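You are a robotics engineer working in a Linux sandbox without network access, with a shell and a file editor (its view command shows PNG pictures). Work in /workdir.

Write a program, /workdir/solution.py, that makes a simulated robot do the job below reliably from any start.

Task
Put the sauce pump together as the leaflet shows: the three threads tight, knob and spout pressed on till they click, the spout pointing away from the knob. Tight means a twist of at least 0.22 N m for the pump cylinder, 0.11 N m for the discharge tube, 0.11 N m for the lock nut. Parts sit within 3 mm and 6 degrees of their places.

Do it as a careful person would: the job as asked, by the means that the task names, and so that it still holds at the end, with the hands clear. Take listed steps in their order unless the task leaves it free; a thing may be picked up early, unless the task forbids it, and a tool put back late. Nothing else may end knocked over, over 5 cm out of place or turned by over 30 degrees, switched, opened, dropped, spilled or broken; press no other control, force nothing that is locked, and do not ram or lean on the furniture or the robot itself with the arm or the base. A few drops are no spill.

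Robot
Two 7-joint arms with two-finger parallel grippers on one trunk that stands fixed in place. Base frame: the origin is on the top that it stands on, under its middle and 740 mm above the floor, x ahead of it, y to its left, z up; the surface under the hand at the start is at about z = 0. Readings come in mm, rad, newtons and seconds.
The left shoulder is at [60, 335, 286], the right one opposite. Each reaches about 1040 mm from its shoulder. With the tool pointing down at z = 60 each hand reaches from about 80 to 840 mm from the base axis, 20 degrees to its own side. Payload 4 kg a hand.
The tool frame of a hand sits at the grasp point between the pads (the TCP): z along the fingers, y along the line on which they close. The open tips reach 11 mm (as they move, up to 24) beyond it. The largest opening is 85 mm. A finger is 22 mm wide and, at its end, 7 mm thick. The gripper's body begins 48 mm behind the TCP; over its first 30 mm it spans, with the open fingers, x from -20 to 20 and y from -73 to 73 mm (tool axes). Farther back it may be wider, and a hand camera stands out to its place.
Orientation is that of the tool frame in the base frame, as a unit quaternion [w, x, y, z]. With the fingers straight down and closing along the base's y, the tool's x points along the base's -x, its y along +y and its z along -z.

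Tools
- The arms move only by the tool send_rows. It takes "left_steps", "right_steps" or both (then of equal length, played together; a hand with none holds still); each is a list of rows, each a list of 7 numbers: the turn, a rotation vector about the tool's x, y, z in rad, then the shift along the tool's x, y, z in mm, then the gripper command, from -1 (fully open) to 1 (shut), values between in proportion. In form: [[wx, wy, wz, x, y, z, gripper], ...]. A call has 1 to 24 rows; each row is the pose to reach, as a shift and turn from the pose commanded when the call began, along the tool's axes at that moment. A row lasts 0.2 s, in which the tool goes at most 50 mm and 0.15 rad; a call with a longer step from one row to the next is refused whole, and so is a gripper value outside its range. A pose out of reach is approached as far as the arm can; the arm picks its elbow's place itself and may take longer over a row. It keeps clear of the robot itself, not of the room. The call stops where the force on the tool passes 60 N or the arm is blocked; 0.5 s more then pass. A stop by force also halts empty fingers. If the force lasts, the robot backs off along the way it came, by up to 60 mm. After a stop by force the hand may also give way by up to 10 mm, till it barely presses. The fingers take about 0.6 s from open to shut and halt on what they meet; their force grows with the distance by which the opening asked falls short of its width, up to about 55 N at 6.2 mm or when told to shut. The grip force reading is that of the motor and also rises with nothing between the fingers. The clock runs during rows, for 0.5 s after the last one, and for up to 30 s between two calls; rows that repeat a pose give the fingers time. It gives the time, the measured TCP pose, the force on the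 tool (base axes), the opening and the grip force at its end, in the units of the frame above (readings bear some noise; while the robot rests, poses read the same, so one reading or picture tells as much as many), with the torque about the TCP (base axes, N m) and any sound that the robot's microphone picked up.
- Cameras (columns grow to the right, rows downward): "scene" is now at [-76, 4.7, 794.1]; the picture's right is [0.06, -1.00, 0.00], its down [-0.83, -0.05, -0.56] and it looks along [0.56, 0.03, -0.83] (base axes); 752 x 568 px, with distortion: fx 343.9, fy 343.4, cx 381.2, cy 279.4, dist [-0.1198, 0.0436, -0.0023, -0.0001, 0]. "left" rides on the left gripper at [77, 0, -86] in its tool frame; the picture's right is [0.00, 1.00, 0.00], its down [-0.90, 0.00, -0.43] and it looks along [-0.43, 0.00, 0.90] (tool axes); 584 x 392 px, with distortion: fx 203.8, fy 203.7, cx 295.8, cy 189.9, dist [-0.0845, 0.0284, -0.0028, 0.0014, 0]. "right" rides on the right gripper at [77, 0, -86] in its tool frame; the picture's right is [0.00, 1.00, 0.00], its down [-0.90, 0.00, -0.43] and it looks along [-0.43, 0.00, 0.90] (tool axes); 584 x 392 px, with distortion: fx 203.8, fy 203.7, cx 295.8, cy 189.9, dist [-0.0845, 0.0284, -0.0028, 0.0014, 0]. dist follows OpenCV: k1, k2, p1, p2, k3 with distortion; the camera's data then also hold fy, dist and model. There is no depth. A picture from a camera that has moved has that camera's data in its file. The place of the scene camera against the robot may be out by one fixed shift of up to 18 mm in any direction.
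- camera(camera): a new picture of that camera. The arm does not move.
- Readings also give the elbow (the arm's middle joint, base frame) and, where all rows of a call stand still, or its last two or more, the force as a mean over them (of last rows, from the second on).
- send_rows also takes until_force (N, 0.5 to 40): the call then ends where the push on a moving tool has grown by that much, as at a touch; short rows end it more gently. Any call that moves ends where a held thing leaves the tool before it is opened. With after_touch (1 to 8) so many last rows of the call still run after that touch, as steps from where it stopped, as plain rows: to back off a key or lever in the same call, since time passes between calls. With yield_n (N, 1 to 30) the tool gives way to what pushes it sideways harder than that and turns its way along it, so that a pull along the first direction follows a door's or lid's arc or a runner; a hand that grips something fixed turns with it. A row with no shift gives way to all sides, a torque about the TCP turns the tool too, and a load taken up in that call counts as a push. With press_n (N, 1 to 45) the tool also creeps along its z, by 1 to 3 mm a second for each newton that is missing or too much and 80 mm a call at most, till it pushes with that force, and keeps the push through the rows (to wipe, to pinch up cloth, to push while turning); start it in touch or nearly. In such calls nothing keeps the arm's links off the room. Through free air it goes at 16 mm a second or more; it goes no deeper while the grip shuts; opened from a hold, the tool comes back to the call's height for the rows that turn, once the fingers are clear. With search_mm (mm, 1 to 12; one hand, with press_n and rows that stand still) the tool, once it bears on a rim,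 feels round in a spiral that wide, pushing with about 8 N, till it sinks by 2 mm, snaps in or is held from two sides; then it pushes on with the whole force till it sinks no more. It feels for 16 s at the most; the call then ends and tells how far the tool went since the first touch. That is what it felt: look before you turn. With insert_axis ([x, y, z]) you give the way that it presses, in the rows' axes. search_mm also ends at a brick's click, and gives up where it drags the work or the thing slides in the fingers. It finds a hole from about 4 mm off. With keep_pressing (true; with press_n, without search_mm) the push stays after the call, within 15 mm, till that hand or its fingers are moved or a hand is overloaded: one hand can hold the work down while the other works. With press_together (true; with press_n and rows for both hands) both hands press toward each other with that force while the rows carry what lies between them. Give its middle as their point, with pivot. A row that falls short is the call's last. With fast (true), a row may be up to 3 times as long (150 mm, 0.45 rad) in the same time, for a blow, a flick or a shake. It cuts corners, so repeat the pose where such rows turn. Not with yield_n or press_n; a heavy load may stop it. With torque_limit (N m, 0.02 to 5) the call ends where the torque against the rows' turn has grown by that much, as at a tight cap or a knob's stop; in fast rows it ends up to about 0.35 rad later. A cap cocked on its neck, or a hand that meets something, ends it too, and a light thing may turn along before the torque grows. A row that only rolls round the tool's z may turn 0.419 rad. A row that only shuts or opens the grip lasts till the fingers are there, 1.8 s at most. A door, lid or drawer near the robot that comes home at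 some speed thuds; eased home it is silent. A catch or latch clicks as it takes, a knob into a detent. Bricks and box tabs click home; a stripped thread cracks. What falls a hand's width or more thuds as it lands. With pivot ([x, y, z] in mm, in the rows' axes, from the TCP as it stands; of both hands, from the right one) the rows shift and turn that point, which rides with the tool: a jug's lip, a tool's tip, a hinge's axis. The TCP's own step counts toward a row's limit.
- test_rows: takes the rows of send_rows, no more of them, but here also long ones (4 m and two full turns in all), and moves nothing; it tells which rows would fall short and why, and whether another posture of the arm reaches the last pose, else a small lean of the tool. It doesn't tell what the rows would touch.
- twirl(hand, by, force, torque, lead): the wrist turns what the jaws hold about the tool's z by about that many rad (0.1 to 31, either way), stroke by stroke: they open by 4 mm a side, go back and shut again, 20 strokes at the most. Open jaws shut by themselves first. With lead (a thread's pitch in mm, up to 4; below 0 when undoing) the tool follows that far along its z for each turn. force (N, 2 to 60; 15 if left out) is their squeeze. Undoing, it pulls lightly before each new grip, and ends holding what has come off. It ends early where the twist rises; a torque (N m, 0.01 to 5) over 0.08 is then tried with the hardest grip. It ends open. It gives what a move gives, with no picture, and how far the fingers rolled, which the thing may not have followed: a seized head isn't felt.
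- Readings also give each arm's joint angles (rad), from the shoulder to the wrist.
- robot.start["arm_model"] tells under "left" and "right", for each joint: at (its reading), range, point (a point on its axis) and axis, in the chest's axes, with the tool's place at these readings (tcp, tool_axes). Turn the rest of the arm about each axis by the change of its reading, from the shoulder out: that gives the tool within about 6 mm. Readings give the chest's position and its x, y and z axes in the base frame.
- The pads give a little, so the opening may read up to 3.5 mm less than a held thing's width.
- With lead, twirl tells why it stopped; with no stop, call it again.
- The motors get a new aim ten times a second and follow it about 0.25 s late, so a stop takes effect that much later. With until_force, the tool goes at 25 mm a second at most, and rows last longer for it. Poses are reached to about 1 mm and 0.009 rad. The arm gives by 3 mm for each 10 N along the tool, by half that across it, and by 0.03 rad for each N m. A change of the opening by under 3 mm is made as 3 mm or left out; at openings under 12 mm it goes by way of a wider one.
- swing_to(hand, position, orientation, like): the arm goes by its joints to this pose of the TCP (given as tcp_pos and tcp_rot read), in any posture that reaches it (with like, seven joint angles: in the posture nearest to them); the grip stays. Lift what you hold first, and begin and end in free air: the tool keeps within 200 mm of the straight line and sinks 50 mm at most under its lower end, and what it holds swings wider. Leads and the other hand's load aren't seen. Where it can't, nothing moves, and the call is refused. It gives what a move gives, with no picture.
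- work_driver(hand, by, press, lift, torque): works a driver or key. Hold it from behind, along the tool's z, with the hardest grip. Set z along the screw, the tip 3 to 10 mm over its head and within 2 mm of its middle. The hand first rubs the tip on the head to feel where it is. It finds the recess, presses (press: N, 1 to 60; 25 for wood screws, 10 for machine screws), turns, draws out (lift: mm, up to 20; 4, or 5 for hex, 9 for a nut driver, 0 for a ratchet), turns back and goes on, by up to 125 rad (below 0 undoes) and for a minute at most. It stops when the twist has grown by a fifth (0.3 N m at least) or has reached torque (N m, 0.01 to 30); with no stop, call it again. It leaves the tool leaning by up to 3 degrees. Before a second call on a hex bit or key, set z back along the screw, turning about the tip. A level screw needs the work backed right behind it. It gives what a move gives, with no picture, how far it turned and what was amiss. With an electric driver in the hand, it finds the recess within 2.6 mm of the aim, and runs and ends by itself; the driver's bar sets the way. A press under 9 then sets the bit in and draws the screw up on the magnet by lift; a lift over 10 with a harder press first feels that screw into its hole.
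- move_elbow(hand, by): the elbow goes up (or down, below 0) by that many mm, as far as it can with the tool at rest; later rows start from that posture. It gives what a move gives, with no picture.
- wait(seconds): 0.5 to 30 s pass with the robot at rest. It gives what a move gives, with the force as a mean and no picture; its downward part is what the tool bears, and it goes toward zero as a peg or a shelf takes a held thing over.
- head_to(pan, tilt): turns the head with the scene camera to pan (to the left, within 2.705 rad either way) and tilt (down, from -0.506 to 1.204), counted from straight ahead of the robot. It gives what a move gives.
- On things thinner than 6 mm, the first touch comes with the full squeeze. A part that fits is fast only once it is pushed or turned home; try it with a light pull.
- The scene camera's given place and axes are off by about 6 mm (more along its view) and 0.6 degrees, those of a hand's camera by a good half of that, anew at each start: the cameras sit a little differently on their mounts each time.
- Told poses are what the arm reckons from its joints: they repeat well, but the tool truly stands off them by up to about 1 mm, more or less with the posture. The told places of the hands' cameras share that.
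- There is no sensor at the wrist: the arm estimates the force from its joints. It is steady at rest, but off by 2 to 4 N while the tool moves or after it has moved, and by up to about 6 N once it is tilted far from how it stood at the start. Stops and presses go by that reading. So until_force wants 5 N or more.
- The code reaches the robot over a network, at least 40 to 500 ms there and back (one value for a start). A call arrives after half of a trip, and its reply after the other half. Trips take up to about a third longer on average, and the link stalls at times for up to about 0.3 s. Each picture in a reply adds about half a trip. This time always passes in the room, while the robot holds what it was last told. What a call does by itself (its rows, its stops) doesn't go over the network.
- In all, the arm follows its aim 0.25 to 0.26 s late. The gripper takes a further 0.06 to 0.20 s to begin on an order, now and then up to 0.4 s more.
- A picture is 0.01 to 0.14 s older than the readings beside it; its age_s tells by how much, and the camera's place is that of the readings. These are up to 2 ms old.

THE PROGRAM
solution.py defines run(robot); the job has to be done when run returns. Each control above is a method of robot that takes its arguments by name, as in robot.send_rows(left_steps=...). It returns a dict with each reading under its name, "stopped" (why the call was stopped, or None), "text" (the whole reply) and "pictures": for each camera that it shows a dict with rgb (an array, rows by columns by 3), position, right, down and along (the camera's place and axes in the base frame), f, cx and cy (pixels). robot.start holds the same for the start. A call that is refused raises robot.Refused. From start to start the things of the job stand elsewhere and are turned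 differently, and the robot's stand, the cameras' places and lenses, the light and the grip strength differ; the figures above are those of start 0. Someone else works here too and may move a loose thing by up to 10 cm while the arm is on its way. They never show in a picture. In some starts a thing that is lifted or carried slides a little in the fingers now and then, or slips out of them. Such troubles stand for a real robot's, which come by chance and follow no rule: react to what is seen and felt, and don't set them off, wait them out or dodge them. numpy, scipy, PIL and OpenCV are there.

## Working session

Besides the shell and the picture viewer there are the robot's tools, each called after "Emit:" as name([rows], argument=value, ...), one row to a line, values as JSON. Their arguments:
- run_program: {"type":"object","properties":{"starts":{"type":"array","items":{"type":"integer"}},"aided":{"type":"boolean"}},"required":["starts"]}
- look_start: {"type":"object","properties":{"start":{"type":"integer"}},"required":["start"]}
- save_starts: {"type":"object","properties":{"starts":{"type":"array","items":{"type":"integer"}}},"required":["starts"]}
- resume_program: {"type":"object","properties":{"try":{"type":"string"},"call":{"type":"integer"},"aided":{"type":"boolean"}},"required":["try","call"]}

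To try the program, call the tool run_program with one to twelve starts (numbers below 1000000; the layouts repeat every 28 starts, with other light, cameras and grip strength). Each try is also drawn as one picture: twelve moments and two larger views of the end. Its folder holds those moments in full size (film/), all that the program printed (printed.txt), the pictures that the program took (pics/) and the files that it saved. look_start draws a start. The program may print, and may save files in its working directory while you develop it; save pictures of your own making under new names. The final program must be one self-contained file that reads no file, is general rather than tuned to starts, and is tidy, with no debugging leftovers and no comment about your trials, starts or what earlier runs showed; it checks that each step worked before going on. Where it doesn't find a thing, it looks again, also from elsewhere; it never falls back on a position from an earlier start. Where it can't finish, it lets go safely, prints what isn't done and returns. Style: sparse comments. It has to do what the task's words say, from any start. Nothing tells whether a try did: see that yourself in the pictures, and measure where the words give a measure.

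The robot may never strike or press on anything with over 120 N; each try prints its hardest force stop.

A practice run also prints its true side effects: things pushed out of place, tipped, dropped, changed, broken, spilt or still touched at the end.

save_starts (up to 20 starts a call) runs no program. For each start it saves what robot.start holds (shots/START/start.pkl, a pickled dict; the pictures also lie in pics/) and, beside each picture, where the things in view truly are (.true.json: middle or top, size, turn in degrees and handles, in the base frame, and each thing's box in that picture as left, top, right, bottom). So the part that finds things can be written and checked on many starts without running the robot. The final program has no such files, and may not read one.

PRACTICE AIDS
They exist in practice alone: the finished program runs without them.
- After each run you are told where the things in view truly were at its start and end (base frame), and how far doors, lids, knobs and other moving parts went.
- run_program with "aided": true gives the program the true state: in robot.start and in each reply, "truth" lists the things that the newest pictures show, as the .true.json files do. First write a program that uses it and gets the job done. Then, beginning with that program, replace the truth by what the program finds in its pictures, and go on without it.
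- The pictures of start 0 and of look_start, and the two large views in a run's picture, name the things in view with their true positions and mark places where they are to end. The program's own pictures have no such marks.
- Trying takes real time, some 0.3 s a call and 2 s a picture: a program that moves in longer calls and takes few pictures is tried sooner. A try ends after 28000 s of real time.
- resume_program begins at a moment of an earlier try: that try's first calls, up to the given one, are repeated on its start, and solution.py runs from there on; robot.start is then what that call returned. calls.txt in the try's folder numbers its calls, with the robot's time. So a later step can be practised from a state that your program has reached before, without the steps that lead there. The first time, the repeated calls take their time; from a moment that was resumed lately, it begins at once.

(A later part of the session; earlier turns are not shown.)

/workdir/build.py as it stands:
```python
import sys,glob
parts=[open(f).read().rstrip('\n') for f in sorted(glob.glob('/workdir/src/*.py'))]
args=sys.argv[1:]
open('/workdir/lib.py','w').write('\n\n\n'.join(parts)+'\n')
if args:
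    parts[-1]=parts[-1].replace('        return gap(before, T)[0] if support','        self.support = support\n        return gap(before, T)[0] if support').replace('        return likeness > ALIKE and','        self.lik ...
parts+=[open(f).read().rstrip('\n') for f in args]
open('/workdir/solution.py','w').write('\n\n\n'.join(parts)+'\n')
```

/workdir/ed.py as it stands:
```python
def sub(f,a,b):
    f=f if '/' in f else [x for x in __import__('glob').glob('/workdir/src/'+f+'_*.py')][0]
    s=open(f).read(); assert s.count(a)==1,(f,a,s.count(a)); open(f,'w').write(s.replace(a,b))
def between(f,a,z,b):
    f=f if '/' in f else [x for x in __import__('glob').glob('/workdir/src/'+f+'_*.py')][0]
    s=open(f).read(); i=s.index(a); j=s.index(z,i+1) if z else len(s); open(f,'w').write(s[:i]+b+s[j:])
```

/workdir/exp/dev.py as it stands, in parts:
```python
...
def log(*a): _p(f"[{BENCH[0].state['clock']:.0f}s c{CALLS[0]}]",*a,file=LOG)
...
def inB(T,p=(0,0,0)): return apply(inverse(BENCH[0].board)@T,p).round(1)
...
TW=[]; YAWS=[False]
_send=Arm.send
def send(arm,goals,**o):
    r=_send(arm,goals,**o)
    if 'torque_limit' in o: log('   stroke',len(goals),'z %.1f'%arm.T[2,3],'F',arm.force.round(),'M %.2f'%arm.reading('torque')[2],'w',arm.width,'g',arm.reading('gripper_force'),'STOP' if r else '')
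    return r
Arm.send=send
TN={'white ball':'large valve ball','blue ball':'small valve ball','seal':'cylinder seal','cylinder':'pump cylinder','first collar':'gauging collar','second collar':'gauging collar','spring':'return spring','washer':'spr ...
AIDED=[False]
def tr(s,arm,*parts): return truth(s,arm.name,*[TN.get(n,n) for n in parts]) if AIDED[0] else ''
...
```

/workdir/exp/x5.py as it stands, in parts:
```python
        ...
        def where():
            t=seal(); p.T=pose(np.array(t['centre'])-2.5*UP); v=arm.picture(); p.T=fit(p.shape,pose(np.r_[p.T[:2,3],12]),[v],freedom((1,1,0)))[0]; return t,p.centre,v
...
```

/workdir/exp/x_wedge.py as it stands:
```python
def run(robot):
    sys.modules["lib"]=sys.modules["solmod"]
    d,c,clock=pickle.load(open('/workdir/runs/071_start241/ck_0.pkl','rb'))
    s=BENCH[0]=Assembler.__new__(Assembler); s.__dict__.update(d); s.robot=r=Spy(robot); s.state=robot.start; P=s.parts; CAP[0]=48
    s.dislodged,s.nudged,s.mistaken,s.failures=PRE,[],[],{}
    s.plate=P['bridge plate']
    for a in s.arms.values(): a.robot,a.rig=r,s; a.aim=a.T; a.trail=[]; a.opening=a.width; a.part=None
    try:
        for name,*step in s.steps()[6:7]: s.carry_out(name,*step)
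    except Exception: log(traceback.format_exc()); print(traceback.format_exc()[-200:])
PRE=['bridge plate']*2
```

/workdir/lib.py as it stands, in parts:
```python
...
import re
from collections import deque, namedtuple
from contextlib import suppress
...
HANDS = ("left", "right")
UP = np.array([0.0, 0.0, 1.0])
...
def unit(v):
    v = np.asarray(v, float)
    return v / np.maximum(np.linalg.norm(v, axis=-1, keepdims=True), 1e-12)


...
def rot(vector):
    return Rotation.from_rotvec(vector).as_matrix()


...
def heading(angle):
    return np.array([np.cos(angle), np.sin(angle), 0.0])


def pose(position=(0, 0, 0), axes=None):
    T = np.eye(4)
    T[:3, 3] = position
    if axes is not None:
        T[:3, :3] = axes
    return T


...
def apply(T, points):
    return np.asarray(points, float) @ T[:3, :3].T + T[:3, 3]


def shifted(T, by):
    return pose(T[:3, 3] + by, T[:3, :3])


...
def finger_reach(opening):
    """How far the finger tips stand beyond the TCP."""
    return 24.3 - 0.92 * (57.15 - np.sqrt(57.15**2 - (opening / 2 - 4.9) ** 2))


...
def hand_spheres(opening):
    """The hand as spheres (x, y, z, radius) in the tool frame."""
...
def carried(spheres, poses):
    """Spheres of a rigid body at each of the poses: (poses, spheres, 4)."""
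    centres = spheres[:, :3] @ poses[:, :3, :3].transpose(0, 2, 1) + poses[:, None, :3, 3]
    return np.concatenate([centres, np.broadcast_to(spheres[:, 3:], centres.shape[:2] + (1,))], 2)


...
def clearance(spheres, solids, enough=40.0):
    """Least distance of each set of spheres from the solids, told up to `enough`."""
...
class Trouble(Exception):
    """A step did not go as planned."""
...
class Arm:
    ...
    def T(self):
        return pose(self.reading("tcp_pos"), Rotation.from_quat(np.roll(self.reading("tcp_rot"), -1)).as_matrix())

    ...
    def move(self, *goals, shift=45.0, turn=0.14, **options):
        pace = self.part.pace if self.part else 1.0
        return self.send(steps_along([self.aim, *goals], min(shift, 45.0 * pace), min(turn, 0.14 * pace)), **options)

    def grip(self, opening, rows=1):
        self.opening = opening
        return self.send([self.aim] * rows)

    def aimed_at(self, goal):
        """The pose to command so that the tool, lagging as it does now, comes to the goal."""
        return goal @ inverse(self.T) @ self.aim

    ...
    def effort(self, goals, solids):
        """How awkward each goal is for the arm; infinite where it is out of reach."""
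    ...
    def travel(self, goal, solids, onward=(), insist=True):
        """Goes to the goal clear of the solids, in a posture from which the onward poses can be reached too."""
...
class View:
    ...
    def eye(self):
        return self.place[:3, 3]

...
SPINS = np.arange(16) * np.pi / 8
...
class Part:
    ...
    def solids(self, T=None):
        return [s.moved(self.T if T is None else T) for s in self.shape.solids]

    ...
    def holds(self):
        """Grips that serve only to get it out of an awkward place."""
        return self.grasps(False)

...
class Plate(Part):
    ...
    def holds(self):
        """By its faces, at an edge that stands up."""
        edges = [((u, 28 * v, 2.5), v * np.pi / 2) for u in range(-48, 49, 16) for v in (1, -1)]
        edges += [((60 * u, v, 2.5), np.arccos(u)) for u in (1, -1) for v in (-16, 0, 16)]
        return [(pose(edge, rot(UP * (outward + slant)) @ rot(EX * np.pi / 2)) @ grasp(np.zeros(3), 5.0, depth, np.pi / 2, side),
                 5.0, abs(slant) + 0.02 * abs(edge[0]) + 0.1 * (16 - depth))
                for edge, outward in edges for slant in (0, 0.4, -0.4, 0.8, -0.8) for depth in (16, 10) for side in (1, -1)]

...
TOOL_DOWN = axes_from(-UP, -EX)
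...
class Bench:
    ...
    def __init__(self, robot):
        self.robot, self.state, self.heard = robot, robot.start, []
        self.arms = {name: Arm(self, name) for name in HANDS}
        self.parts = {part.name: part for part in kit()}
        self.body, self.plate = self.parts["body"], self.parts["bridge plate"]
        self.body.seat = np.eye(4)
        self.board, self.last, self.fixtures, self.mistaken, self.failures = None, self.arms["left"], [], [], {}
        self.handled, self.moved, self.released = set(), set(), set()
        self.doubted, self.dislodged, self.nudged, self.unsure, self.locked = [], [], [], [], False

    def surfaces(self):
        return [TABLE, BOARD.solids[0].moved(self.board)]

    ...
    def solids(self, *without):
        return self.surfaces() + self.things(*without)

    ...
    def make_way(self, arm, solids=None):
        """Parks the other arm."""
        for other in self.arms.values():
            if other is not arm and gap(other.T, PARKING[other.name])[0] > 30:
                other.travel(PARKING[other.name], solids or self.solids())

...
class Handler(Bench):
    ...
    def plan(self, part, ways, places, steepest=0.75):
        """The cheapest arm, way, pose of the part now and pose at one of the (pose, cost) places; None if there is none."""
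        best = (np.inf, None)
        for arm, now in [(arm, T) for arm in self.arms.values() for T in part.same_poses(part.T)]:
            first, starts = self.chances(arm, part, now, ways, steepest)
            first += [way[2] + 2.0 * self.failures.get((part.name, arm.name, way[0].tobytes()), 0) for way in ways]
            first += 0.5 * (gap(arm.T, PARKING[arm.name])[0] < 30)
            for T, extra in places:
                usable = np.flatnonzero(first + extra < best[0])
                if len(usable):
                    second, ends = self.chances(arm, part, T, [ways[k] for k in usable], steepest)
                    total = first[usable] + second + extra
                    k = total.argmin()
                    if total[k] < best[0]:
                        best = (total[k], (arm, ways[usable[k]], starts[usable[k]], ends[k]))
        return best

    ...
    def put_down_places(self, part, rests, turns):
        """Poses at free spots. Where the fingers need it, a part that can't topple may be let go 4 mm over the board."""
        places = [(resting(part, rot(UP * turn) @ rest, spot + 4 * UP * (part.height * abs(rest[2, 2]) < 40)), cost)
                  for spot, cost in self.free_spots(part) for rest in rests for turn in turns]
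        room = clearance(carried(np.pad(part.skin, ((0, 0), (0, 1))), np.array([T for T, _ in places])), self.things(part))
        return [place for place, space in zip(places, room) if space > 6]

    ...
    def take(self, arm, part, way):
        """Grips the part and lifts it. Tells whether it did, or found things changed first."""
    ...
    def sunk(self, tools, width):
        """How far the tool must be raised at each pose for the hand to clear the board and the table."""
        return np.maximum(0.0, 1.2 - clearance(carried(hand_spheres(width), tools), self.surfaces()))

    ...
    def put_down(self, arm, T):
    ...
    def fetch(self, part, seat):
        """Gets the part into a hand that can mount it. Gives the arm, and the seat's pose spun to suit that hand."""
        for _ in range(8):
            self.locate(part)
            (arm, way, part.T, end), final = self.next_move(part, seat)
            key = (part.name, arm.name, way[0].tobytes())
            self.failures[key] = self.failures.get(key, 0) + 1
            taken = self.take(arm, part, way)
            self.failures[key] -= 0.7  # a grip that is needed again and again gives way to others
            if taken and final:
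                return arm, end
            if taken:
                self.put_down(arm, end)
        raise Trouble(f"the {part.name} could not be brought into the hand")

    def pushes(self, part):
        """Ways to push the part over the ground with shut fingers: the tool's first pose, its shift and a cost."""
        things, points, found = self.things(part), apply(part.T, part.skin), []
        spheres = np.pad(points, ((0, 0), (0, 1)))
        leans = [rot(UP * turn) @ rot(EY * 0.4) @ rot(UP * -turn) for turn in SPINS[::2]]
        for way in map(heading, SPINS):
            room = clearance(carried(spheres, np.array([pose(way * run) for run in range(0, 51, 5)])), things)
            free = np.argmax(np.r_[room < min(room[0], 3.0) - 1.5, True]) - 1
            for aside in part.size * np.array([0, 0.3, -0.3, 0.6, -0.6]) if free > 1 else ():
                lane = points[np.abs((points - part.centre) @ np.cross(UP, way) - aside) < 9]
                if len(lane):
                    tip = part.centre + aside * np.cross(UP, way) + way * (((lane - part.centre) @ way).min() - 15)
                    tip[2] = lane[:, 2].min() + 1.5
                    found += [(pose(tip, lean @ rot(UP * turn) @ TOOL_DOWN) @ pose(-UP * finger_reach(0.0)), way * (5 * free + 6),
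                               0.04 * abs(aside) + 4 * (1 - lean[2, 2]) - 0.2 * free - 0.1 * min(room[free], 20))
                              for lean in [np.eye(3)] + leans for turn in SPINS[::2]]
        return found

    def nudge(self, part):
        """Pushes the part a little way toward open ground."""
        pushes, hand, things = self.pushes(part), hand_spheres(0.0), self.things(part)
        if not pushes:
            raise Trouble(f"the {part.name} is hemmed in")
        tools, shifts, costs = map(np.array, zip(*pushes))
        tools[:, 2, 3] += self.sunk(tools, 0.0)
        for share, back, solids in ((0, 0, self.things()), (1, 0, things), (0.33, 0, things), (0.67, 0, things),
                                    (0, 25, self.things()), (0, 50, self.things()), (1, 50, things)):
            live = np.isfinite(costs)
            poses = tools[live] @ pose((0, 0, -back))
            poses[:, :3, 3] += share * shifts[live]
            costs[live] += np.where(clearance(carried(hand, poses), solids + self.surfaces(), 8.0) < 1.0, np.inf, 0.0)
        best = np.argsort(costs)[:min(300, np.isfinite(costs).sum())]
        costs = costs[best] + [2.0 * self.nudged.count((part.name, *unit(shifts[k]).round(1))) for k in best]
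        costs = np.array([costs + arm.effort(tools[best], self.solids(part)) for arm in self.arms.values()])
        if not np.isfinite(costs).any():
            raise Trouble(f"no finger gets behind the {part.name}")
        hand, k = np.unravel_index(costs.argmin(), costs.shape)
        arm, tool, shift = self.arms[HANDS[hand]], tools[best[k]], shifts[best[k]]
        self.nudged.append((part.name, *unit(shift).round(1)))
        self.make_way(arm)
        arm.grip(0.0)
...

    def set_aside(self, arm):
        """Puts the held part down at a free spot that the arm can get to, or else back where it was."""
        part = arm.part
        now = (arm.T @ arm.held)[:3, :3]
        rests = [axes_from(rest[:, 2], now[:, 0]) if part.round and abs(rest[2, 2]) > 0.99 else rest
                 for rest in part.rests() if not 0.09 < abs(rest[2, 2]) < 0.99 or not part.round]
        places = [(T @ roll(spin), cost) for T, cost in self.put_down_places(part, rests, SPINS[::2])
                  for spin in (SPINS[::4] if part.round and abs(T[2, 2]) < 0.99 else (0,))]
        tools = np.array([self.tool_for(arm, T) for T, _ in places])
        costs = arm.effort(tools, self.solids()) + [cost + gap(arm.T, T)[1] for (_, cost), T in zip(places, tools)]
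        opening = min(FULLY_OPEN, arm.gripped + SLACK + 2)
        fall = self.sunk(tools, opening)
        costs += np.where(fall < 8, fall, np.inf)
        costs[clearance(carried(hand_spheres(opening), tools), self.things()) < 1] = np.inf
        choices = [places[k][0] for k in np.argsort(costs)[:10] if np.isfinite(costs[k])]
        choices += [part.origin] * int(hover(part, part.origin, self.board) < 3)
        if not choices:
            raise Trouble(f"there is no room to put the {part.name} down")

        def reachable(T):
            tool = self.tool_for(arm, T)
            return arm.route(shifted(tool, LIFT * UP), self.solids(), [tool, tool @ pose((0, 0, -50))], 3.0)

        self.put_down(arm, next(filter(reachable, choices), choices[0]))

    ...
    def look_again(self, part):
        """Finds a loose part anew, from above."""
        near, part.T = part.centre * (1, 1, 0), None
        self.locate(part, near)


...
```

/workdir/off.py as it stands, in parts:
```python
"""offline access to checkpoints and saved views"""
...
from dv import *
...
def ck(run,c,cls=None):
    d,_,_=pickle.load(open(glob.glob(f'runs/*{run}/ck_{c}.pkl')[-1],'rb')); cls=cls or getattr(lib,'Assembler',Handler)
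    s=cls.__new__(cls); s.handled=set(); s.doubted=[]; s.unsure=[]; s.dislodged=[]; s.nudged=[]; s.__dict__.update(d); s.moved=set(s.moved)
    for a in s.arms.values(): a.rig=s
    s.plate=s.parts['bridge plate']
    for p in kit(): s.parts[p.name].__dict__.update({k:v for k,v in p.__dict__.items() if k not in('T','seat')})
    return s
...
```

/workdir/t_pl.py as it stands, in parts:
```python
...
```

```bash
cd /workdir && cut -c1-260 runs/074_start241/log.txt | head -40; python3 build.py && awk 'length>130' solution.py
```

```text
[1834s c0]   ! next_move no hand can take the bridge plate
[1834s c0] PRINT bridge plate: no hand can take the bridge plate
[1855s c9] pump 0.9s sup 0.67 moved 0.2 [-3.9 -6.7] -2.7 [0, 1, 2]
[1882s c19] search 1.8s 3 views; missing []
[1922s c33] search 1.8s 3 views; missing []
[1922s c33]   ! next_move no hand can take the bridge plate
[1922s c33] PRINT bridge plate: no hand can take the bridge plate
[1951s c43] pump 0.7s sup 0.67 moved 0.1 [-3.9 -6.5] -2.5 [3, 4, 5]
[1969s c48] Traceback (most recent call last):
  File "solution.py", line 2800, in run
    for name,*step in s.steps()[6:7]: s.carry_out(name,*step)
                                      ~~~~~~~~~~~^^^^^^^^^^^^
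  File "solution.py", line 2642, in g
    try: r=f(s,*a,**k)
           ~^^^^^^^^^^
  File "solution.py", line 2561, in carry_out
    self.recover(part, u, z, troubles[-1])
    ~~~~~~~~~~~~^^^^^^^^^^^^^^^^^^^^^^^^^^
  File "solution.py", line 2552, in recover
    self.look_again(part)
    ~~~~~~~~~~~~~~~^^^^^^
  File "solution.py", line 2011, in look_again
    self.locate(part, near)
    ~~~~~~~~~~~^^^^^^^^^^^^
  File "solution.py", line 1582, in locate
    self.look_around(near, 310)
    ~~~~~~~~~~~~~~~~^^^^^^^^^^^
  File "solution.py", line 1574, in look_around
    self.search_around(self.views_around(point, height), point, 0.8 * height)
                       ~~~~~~~~~~~~~~~~~^^^^^^^^^^^^^^^
  File "solution.py", line 1571, in views_around
    for view in self.view_from_above(arm, (u + du, min(v, 90) + dv, height), SURVEY[arm.name][1][3], self.solids())]
                ~~~~~~~~~~~~~~~~~~~~^^^^^^^^^^^^^^^^^^^^^^^^^^^^^^^^^^^^^^^^^^^^^^^^^^^^^^^^^^^^^^^^^^^^^^^^^^^^^^^
  File "solution.py", line 1434, in view_from_above
    arm.travel(poses[k], solids)
    ~~~~~~~~~~^^^^^^^^^^^^^^^^^^
  File "solution.py", line 504, in travel
    stopped = self.move(*way[1:])
  File "solution.py", line 2748, in mv
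    r=_mv(arm,*g,**o)
```

```bash
cd /workdir && tail -48 runs/074_start241/calls.txt | sed -n 17,36p; ls runs/074_start241 runs/074_start241/film; grep -n "_mv" -B2 -A8 exp/dev.py | head -40
```

```text
817 1879.3 s send_rows
818 1879.6 s camera
819 1881.9 s send_rows
820 1882.2 s camera
821 1890.8 s send_rows
822 1892.5 s send_rows
823 1897.9 s send_rows
824 1900.4 s send_rows
825 1902.0 s send_rows
826 1907.7 s send_rows
827 1911.8 s send_rows
828 1913.5 s send_rows
829 1918.1 s send_rows
830 1918.3 s camera
831 1920.1 s send_rows
832 1920.3 s camera
833 1921.9 s send_rows
834 1922.2 s camera
835 1930.6 s send_rows
836 1932.2 s send_rows
runs/074_start241:
calls.txt
film
film.png
log.txt
pics
printed.txt
solution.py
th
vw

runs/074_start241/film:
00_1833s.png
01_1833s.png
02_1833s.png
03_1931s.png
04_1931s.png
05_1931s.png
06_1931s.png
07_1931s.png
08_1931s.png
09_1969s.png
10_1969s.png
11_1969s.png
144-def _(s,r,t,arm,lowest,limit): log('   push',*PU,'lowest %.1f'%lowest,'w',arm.width,'CLICK' if s.clicked() else 'no click',tr(s,arm,'knob','spout','pump body')); PU.clear()
145-PU=[]
146:_mv=Arm.move
147-def mv(arm,*g,**o):
148:    r=_mv(arm,*g,**o)
149-    if o.get('shift')==1.0: PU.append('%.1f:%.0f'%(arm.T[2,3],arm.force[2]))
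150-    return r
151-Arm.move=mv
152-@after(Assembler,'insert')
153-def _(s,r,t,arm,*a): pass
154-@after(Assembler,'tighten')
155-def _(s,r,t,arm,th,n,enough): log('   tighten',r,'need %.2f'%enough,*TW,tr(s,arm,arm.part.name,'pump body','bridge plate')); TW.clear()
156-_ins=Assembler.inspect
```

View /workdir/runs/074_start241/film.png

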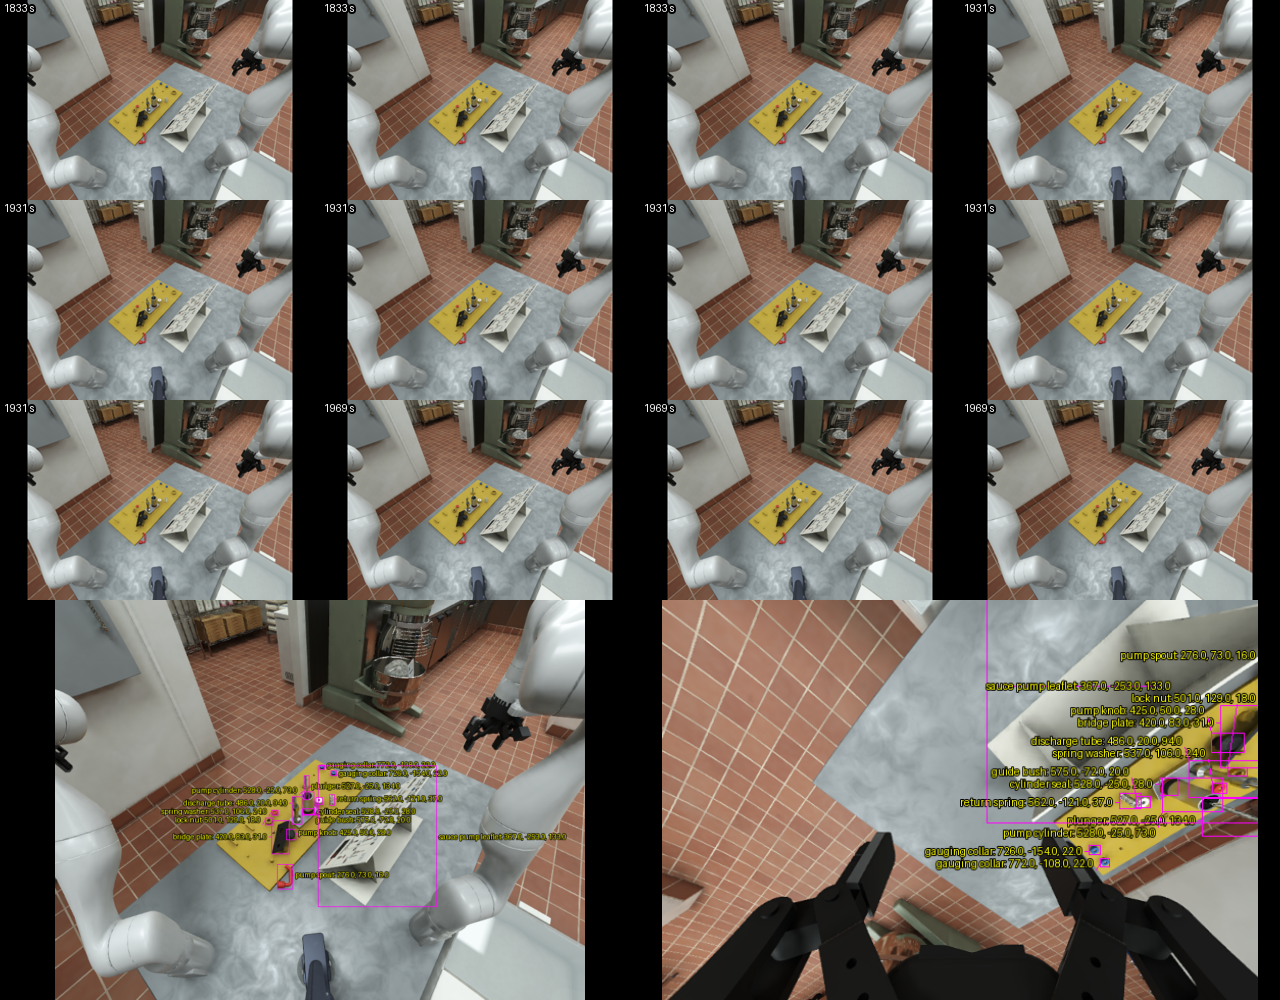

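```bash
cd /workdir && python3 - <<'EOF'
s=open('exp/x_wedge.py').read()
i=s.index('    try:')
s=s[:i]+'''    send=Arm.send
    def sd(arm,goals,**o):
        r=send(arm,goals,**o); log(arm.name,len(goals),o,r,'tip',inB(arm.T,UP*finger_reach(arm.width)),'F',arm.force,'w',arm.width); return r
    Arm.send=sd
    try: s.nudge(s.plate)
    except Exception: log(traceback.format_exc())
PRE=[]
'''
open('exp/x_nudge.py','w').write(s)
EOF
python3 build.py exp/dev.py exp/x_nudge.py
```

```text
(no output)
```

Emit:
resume_program(try="071_start241", call=801)

```text
start 241: the program ran to its end; ended at 1847 s after 4 calls; force stops 0; side effects: none; picture: runs/075_start241/film.png
truly, at the start (base frame, mm): large valve ball middle [429.0, 159.0, 20.0], turned -129.0 degrees; small valve ball middle [680.0, -154.0, 19.0], turned -179.0 degrees; cylinder seal middle [671.0, -28.0, 23.0], turned 135.0 degrees; plunger middle [606.0, 0.0, 96.0], turned -83.0 degrees; bridge plate middle [455.0, 230.0, 24.0], turned 135.0 degrees; guide bush middle [574.0, -72.0, 20.0], turned 58.0 degrees; gauging collar middle [772.0, -108.0, 22.0], turned 135.0 degrees; gauging collar middle [726.0, -154.0, 22.0], turned 135.0 degrees; return spring middle [562.0, -121.0, 37.0], turned 108.0 degrees; spring washer middle [536.0, 106.0, 24.0], turned 135.0 degrees; pump cylinder middle [600.0, -161.0, 33.0], turned 148.0 degrees; discharge tube middle [505.0, -147.0, 23.0], turned -115.0 degrees; lock nut middle [501.0, 129.0, 18.0], turned -153.0 degrees; pump knob middle [424.0, 50.0, 28.0], turned 51.0 degrees; pump spout middle [276.0, 73.0, 16.0], turned -4.0 degrees; sauce pump leaflet middle [367.0, -253.0, 133.0], turned 134.0 degrees
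truly, at the end (base frame, mm): cylinder seal middle [528.0, -25.0, 28.0], turned 146.0 degrees; plunger middle [527.0, -25.0, 134.0], turned -131.0 degrees; bridge plate middle [420.0, 83.0, 31.0], turned 169.0 degrees; guide bush middle [575.0, -72.0, 20.0], turned 58.0 degrees; gauging collar middle [772.0, -108.0, 22.0], turned 135.0 degrees; gauging collar middle [726.0, -154.0, 22.0], turned 135.0 degrees; return spring middle [562.0, -121.0, 37.0], turned 108.0 degrees; spring washer middle [537.0, 106.0, 24.0], turned 135.0 degrees; pump cylinder middle [528.0, -25.0, 73.0], turned 148.0 degrees; discharge tube middle [486.0, 20.0, 94.0], turned 144.0 degrees; lock nut middle [501.0, 129.0, 18.0], turned -153.0 degrees; pump knob middle [425.0, 50.0, 28.0], turned 51.0 degrees; pump spout middle [276.0, 73.0, 16.0], turned -5.0 degrees; pump body middle [511.0, -8.0, 25.0], turned 132.0 degrees; pump drying board middle [537.0, 21.0, 13.0], turned 135.0 degrees; sauce pump leaflet middle [367.0, -253.0, 133.0], turned 134.0 degrees
```

```bash
cd /workdir && cut -c1-260 runs/075_start241/log.txt | head -40; python3 build.py
```

```text
[1838s c1] right 1 {} None tip [-300.6  421.1  355.2] F [0.5 0.5 0. ] w 0.0
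[1843s c2] right 22 {} None tip [194.5  35.3  58.4] F [0.5 1.3 0.2] w 0.0
[1846s c3] right 6 {'until_force': 10.0} stopped in row 6 (right hand): the force on the tool changed by as much as was asked; the commanded pose now lies on the row's line, as far along as the tool got tip [194.4  35.2  25.2] F [0.1 1.  1.2] w 0.0
[1847s c4] right 4 {} None tip [194.8  35.3  75.6] F [-0.6  1.   0.2] w 0.0
```

```bash
cd /workdir && cat > e2.py <<'EOF'
from ed import *
between('j','    def pushes(self, part):','    def set_aside(self, arm):','''    def pushes(self, part):
        """Ways to push the part over the ground with shut fingers: the tool's first pose, its shift and a cost."""
        things, points, found = self.things(part), apply(part.T, part.skin) - part.centre, []
        leans = [np.eye(3)] + [rot(0.4 * heading(turn)) for turn in SPINS[::2]]
        runs = np.arange(0.0, 51.0, 5.0)
        for way in map(heading, SPINS):
            path = np.array([pose(part.centre + run * way) for run in runs])
            room = clearance(carried(np.pad(points, ((0, 0), (0, 1))), path), things)
            free, across = np.argmax(np.r_[room < min(room[0], 3.0) - 1.5, True]) - 1, np.cross(UP, way)
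            for aside in part.size * np.array([0, 0.3, -0.3, 0.6, -0.6]):
                lane = points[np.abs(points @ across - aside) < 9]
                if free > 1 and len(lane):
                    tip = part.centre + aside * across + ((lane @ way).min() - 16) * way + (lane[:, 2].min() + 1.5) * UP
                    cost = 0.04 * abs(aside) - 0.04 * runs[free] - 0.1 * min(room[free], 20)
                    found += [(pose(tip, lean @ rot(UP * turn) @ TOOL_DOWN) @ pose(-UP * finger_reach(0.0)),
                               (runs[free] + 6) * way, cost + 4 * (1 - lean[2, 2])) for lean in leans for turn in SPINS[::2]]
        return found

    def clear_pushes(self, part):
        """The best pushes that keep the hand off everything else."""
        pushes = self.pushes(part)
        if not pushes:
            raise Trouble(f"the {part.name} is hemmed in")
        tools, shifts, costs = map(np.array, zip(*pushes))
        tools[:, 2, 3] += self.sunk(tools, 0.0)
        for share, back in ((0, 0), (1, 0), (0.33, 0), (0.67, 0), (0, 15), (0, 30), (0, 50), (1, 50)):
            live = np.isfinite(costs)
            poses = tools[live] @ pose((0, 0, -back))
            poses[:, :3, 3] += share * shifts[live]
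            hands = carried(hand_spheres(0.0), poses)
            room = clearance(hands, self.things(part) if share else self.things(), 8.0)
            costs[live] += np.where((room > 3.0) & (clearance(hands, self.surfaces(), 8.0) > 1.0), 0.1 * (8 - room), np.inf)
        costs += [2.0 * self.nudged.count((part.name, *unit(shift).round(1))) for shift in shifts]
        best = np.argsort(costs)[:300]
        return tools[best], shifts[best], costs[best]

    def nudge(self, part):
        """Pushes the part a little way toward open ground."""
        tools, shifts, costs = self.clear_pushes(part)
        costs = np.array([costs + arm.effort(tools, self.solids(part)) for arm in self.arms.values()])
        if not np.isfinite(costs).any():
            raise Trouble(f"no finger gets behind the {part.name}")
        hand, k = np.unravel_index(costs.argmin(), costs.shape)
        arm, tool, shift = self.arms[HANDS[hand]], tools[k], shifts[k]
        self.nudged.append((part.name, *unit(shift).round(1)))
        self.make_way(arm)
        arm.grip(0.0)
        arm.travel(tool @ pose((0, 0, -45)), self.solids(), [tool, shifted(tool, shift)])
        if not arm.move(arm.aimed_at(tool), shift=8.0, until_force=12.0):
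            arm.move(shifted(arm.aim, shift), shift=3.0, until_force=10.0)
            arm.move(shifted(arm.aim, -4 * unit(shift)))
        arm.move(arm.aim @ pose((0, 0, -50)), shift=15.0)

    def dislodge(self, part):
        """Carries a part that lies awkwardly to a free spot in any grip that fits, or else nudges it."""
        self.dislodged.append(part.name)
        places = self.put_down_places(part, [part.T[:3, :3]], SPINS[::2])
        plan = self.dislodged.count(part.name) % 3 and self.plan(part, part.holds(), places, 0.92)[1]
        if plan:
            arm, way, part.T, end = plan
            self.failures[part.name, arm.name, way[0].tobytes()] += 1
            if self.take(arm, part, way):
                self.put_down(arm, end)
        else:
            self.nudge(part)
        self.look_again(part)

''')
sub('j','self.failures.get((part.name, arm.name, way[0].tobytes()), 0)','self.failures[part.name, arm.name, way[0].tobytes()]')
sub('j','self.failures[key] = self.failures.get(key, 0) + 1','self.failures[key] += 1')
sub('i','self.board, self.last, self.fixtures, self.mistaken, self.failures = None, self.arms["left"], [], [], {}','self.board, self.last, self.fixtures, self.mistaken, self.failures = None, self.arms["left"], [], [], Counter()')
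sub('a','from collections import deque','from collections import Counter, deque')
EOF
python3 e2.py && grep -n "failures" src/*.py exp/dev.py && sed -i 's/PRE,\[\],\[\],{}/PRE,[],[],Counter()/' exp/x_nudge.py exp/x_wedge.py && sed -i 's/s.moved=set(s.moved)/s.moved=set(s.moved); s.failures=lib.Counter(s.failures)/' off.py && python3 build.py exp/dev.py exp/x_nudge.py && OMP_NUM_THREADS=1 python3 t_pl.py | grep -v "^ *\["
```

```text
src/i_bench.py:21:        self.board, self.last, self.fixtures, self.mistaken, self.failures = None, self.arms["left"], [], [], Counter()
src/j_handling.py:36:            first += [way[2] + 2.0 * self.failures[part.name, arm.name, way[0].tobytes()] for way in ways]
src/j_handling.py:272:            self.failures[key] += 1
src/j_handling.py:274:            self.failures[key] -= 0.7  # a grip that is needed again and again gives way to others
src/j_handling.py:341:            self.failures[part.name, arm.name, way[0].tobytes()] += 1
400 7.019384963567067 0.7693483829498291
right (5.0, 1.6400000000000001) grip in part
tool in board
end [191.11 -28.71  33.75]
nudge left 
 2.0254602432250977
nudge left 
 3.9975028038024902
2240 4.123589758541446 1.6414966583251953
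right (21.6, np.float64(0.7071067811865475)) grip in part
tool in board
end [-141.97   89.31   30.8 ]
nudge left 
 4.103672742843628
nudge left 
 7.44368577003479
```

Emit:
resume_program(try="071_start241", call=801)

```text
start 241: the program ran to its end; ended at 1852 s after 6 calls; force stops 0; side effects: none; picture: runs/076_start241/film.png
truly, at the start (base frame, mm): large valve ball middle [429.0, 159.0, 20.0], turned -129.0 degrees; small valve ball middle [680.0, -154.0, 19.0], turned -179.0 degrees; cylinder seal middle [671.0, -28.0, 23.0], turned 135.0 degrees; plunger middle [606.0, 0.0, 96.0], turned -83.0 degrees; bridge plate middle [455.0, 230.0, 24.0], turned 135.0 degrees; guide bush middle [574.0, -72.0, 20.0], turned 58.0 degrees; gauging collar middle [772.0, -108.0, 22.0], turned 135.0 degrees; gauging collar middle [726.0, -154.0, 22.0], turned 135.0 degrees; return spring middle [562.0, -121.0, 37.0], turned 108.0 degrees; spring washer middle [536.0, 106.0, 24.0], turned 135.0 degrees; pump cylinder middle [600.0, -161.0, 33.0], turned 148.0 degrees; discharge tube middle [505.0, -147.0, 23.0], turned -115.0 degrees; lock nut middle [501.0, 129.0, 18.0], turned -153.0 degrees; pump knob middle [424.0, 50.0, 28.0], turned 51.0 degrees; pump spout middle [276.0, 73.0, 16.0], turned -4.0 degrees; sauce pump leaflet middle [367.0, -253.0, 133.0], turned 134.0 degrees
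truly, at the end (base frame, mm): cylinder seal middle [528.0, -25.0, 28.0], turned 146.0 degrees; plunger middle [527.0, -25.0, 134.0], turned -131.0 degrees; bridge plate middle [420.0, 88.0, 30.0], turned 164.0 degrees; guide bush middle [575.0, -72.0, 20.0], turned 58.0 degrees; gauging collar middle [772.0, -108.0, 22.0], turned 135.0 degrees; gauging collar middle [726.0, -154.0, 22.0], turned 135.0 degrees; return spring middle [562.0, -121.0, 37.0], turned 108.0 degrees; spring washer middle [537.0, 106.0, 24.0], turned 135.0 degrees; pump cylinder middle [528.0, -25.0, 73.0], turned 148.0 degrees; discharge tube middle [486.0, 20.0, 94.0], turned 144.0 degrees; lock nut middle [501.0, 129.0, 18.0], turned -153.0 degrees; pump knob middle [425.0, 50.0, 28.0], turned 51.0 degrees; pump spout middle [276.0, 73.0, 16.0], turned -5.0 degrees; pump body middle [511.0, -8.0, 25.0], turned 132.0 degrees; pump drying board middle [537.0, 21.0, 13.0], turned 135.0 degrees; sauce pump leaflet middle [367.0, -253.0, 133.0], turned 134.0 degrees
```

```bash
cd /workdir && cut -c1-260 runs/076_start241/log.txt | head -40; python3 build.py; awk 'length>130' solution.py; python3 -m pyflakes solution.py 2>&1 | head
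```

```text
[1837s c1] left 1 {} None tip [ 492.4 -455.3  353.7] F [ 0.4 -2.2  0.5] w 0.0
[1842s c2] left 17 {} None tip [159.6  77.   74.4] F [-1.2 -0.8  0.8] w 0.0
[1845s c3] left 6 {'until_force': 12.0} None tip [168.7  65.4  34.5] F [ 0.5 -2.   0.4] w 0.0
[1849s c4] left 16 {'until_force': 10.0} None tip [136.   33.7  33.9] F [-0.8 -1.9  0.1] w 0.0
[1850s c5] left 1 {} None tip [138.4  35.5  34. ] F [ 0.6 -0.9  0.2] w 0.0
[1852s c6] left 4 {} None tip [125.3  49.2  80.4] F [-0.5 -1.6  0. ] w 0.0
python3.13: No module named pyflakes
```

```bash
cd /workdir && python3 - <<'EOF'
from ed import *
sub('j','cost = 0.04 * abs(aside) - 0.04 * runs[free]','cost = 0.1 * abs(aside) - 0.04 * runs[free]')
EOF
python3 build.py && awk 'length>130' solution.py; python3 -c "import ast;ast.parse(open('solution.py').read())" && grep -c "" solution.py && grep -n "open(\|pickle\|log(" solution.py | grep -v "np.log\|MORPH" ; cp solution.py solution_077.py; rm -rf src_bak_077; cp -r src src_bak_077
```

```text
2600
```

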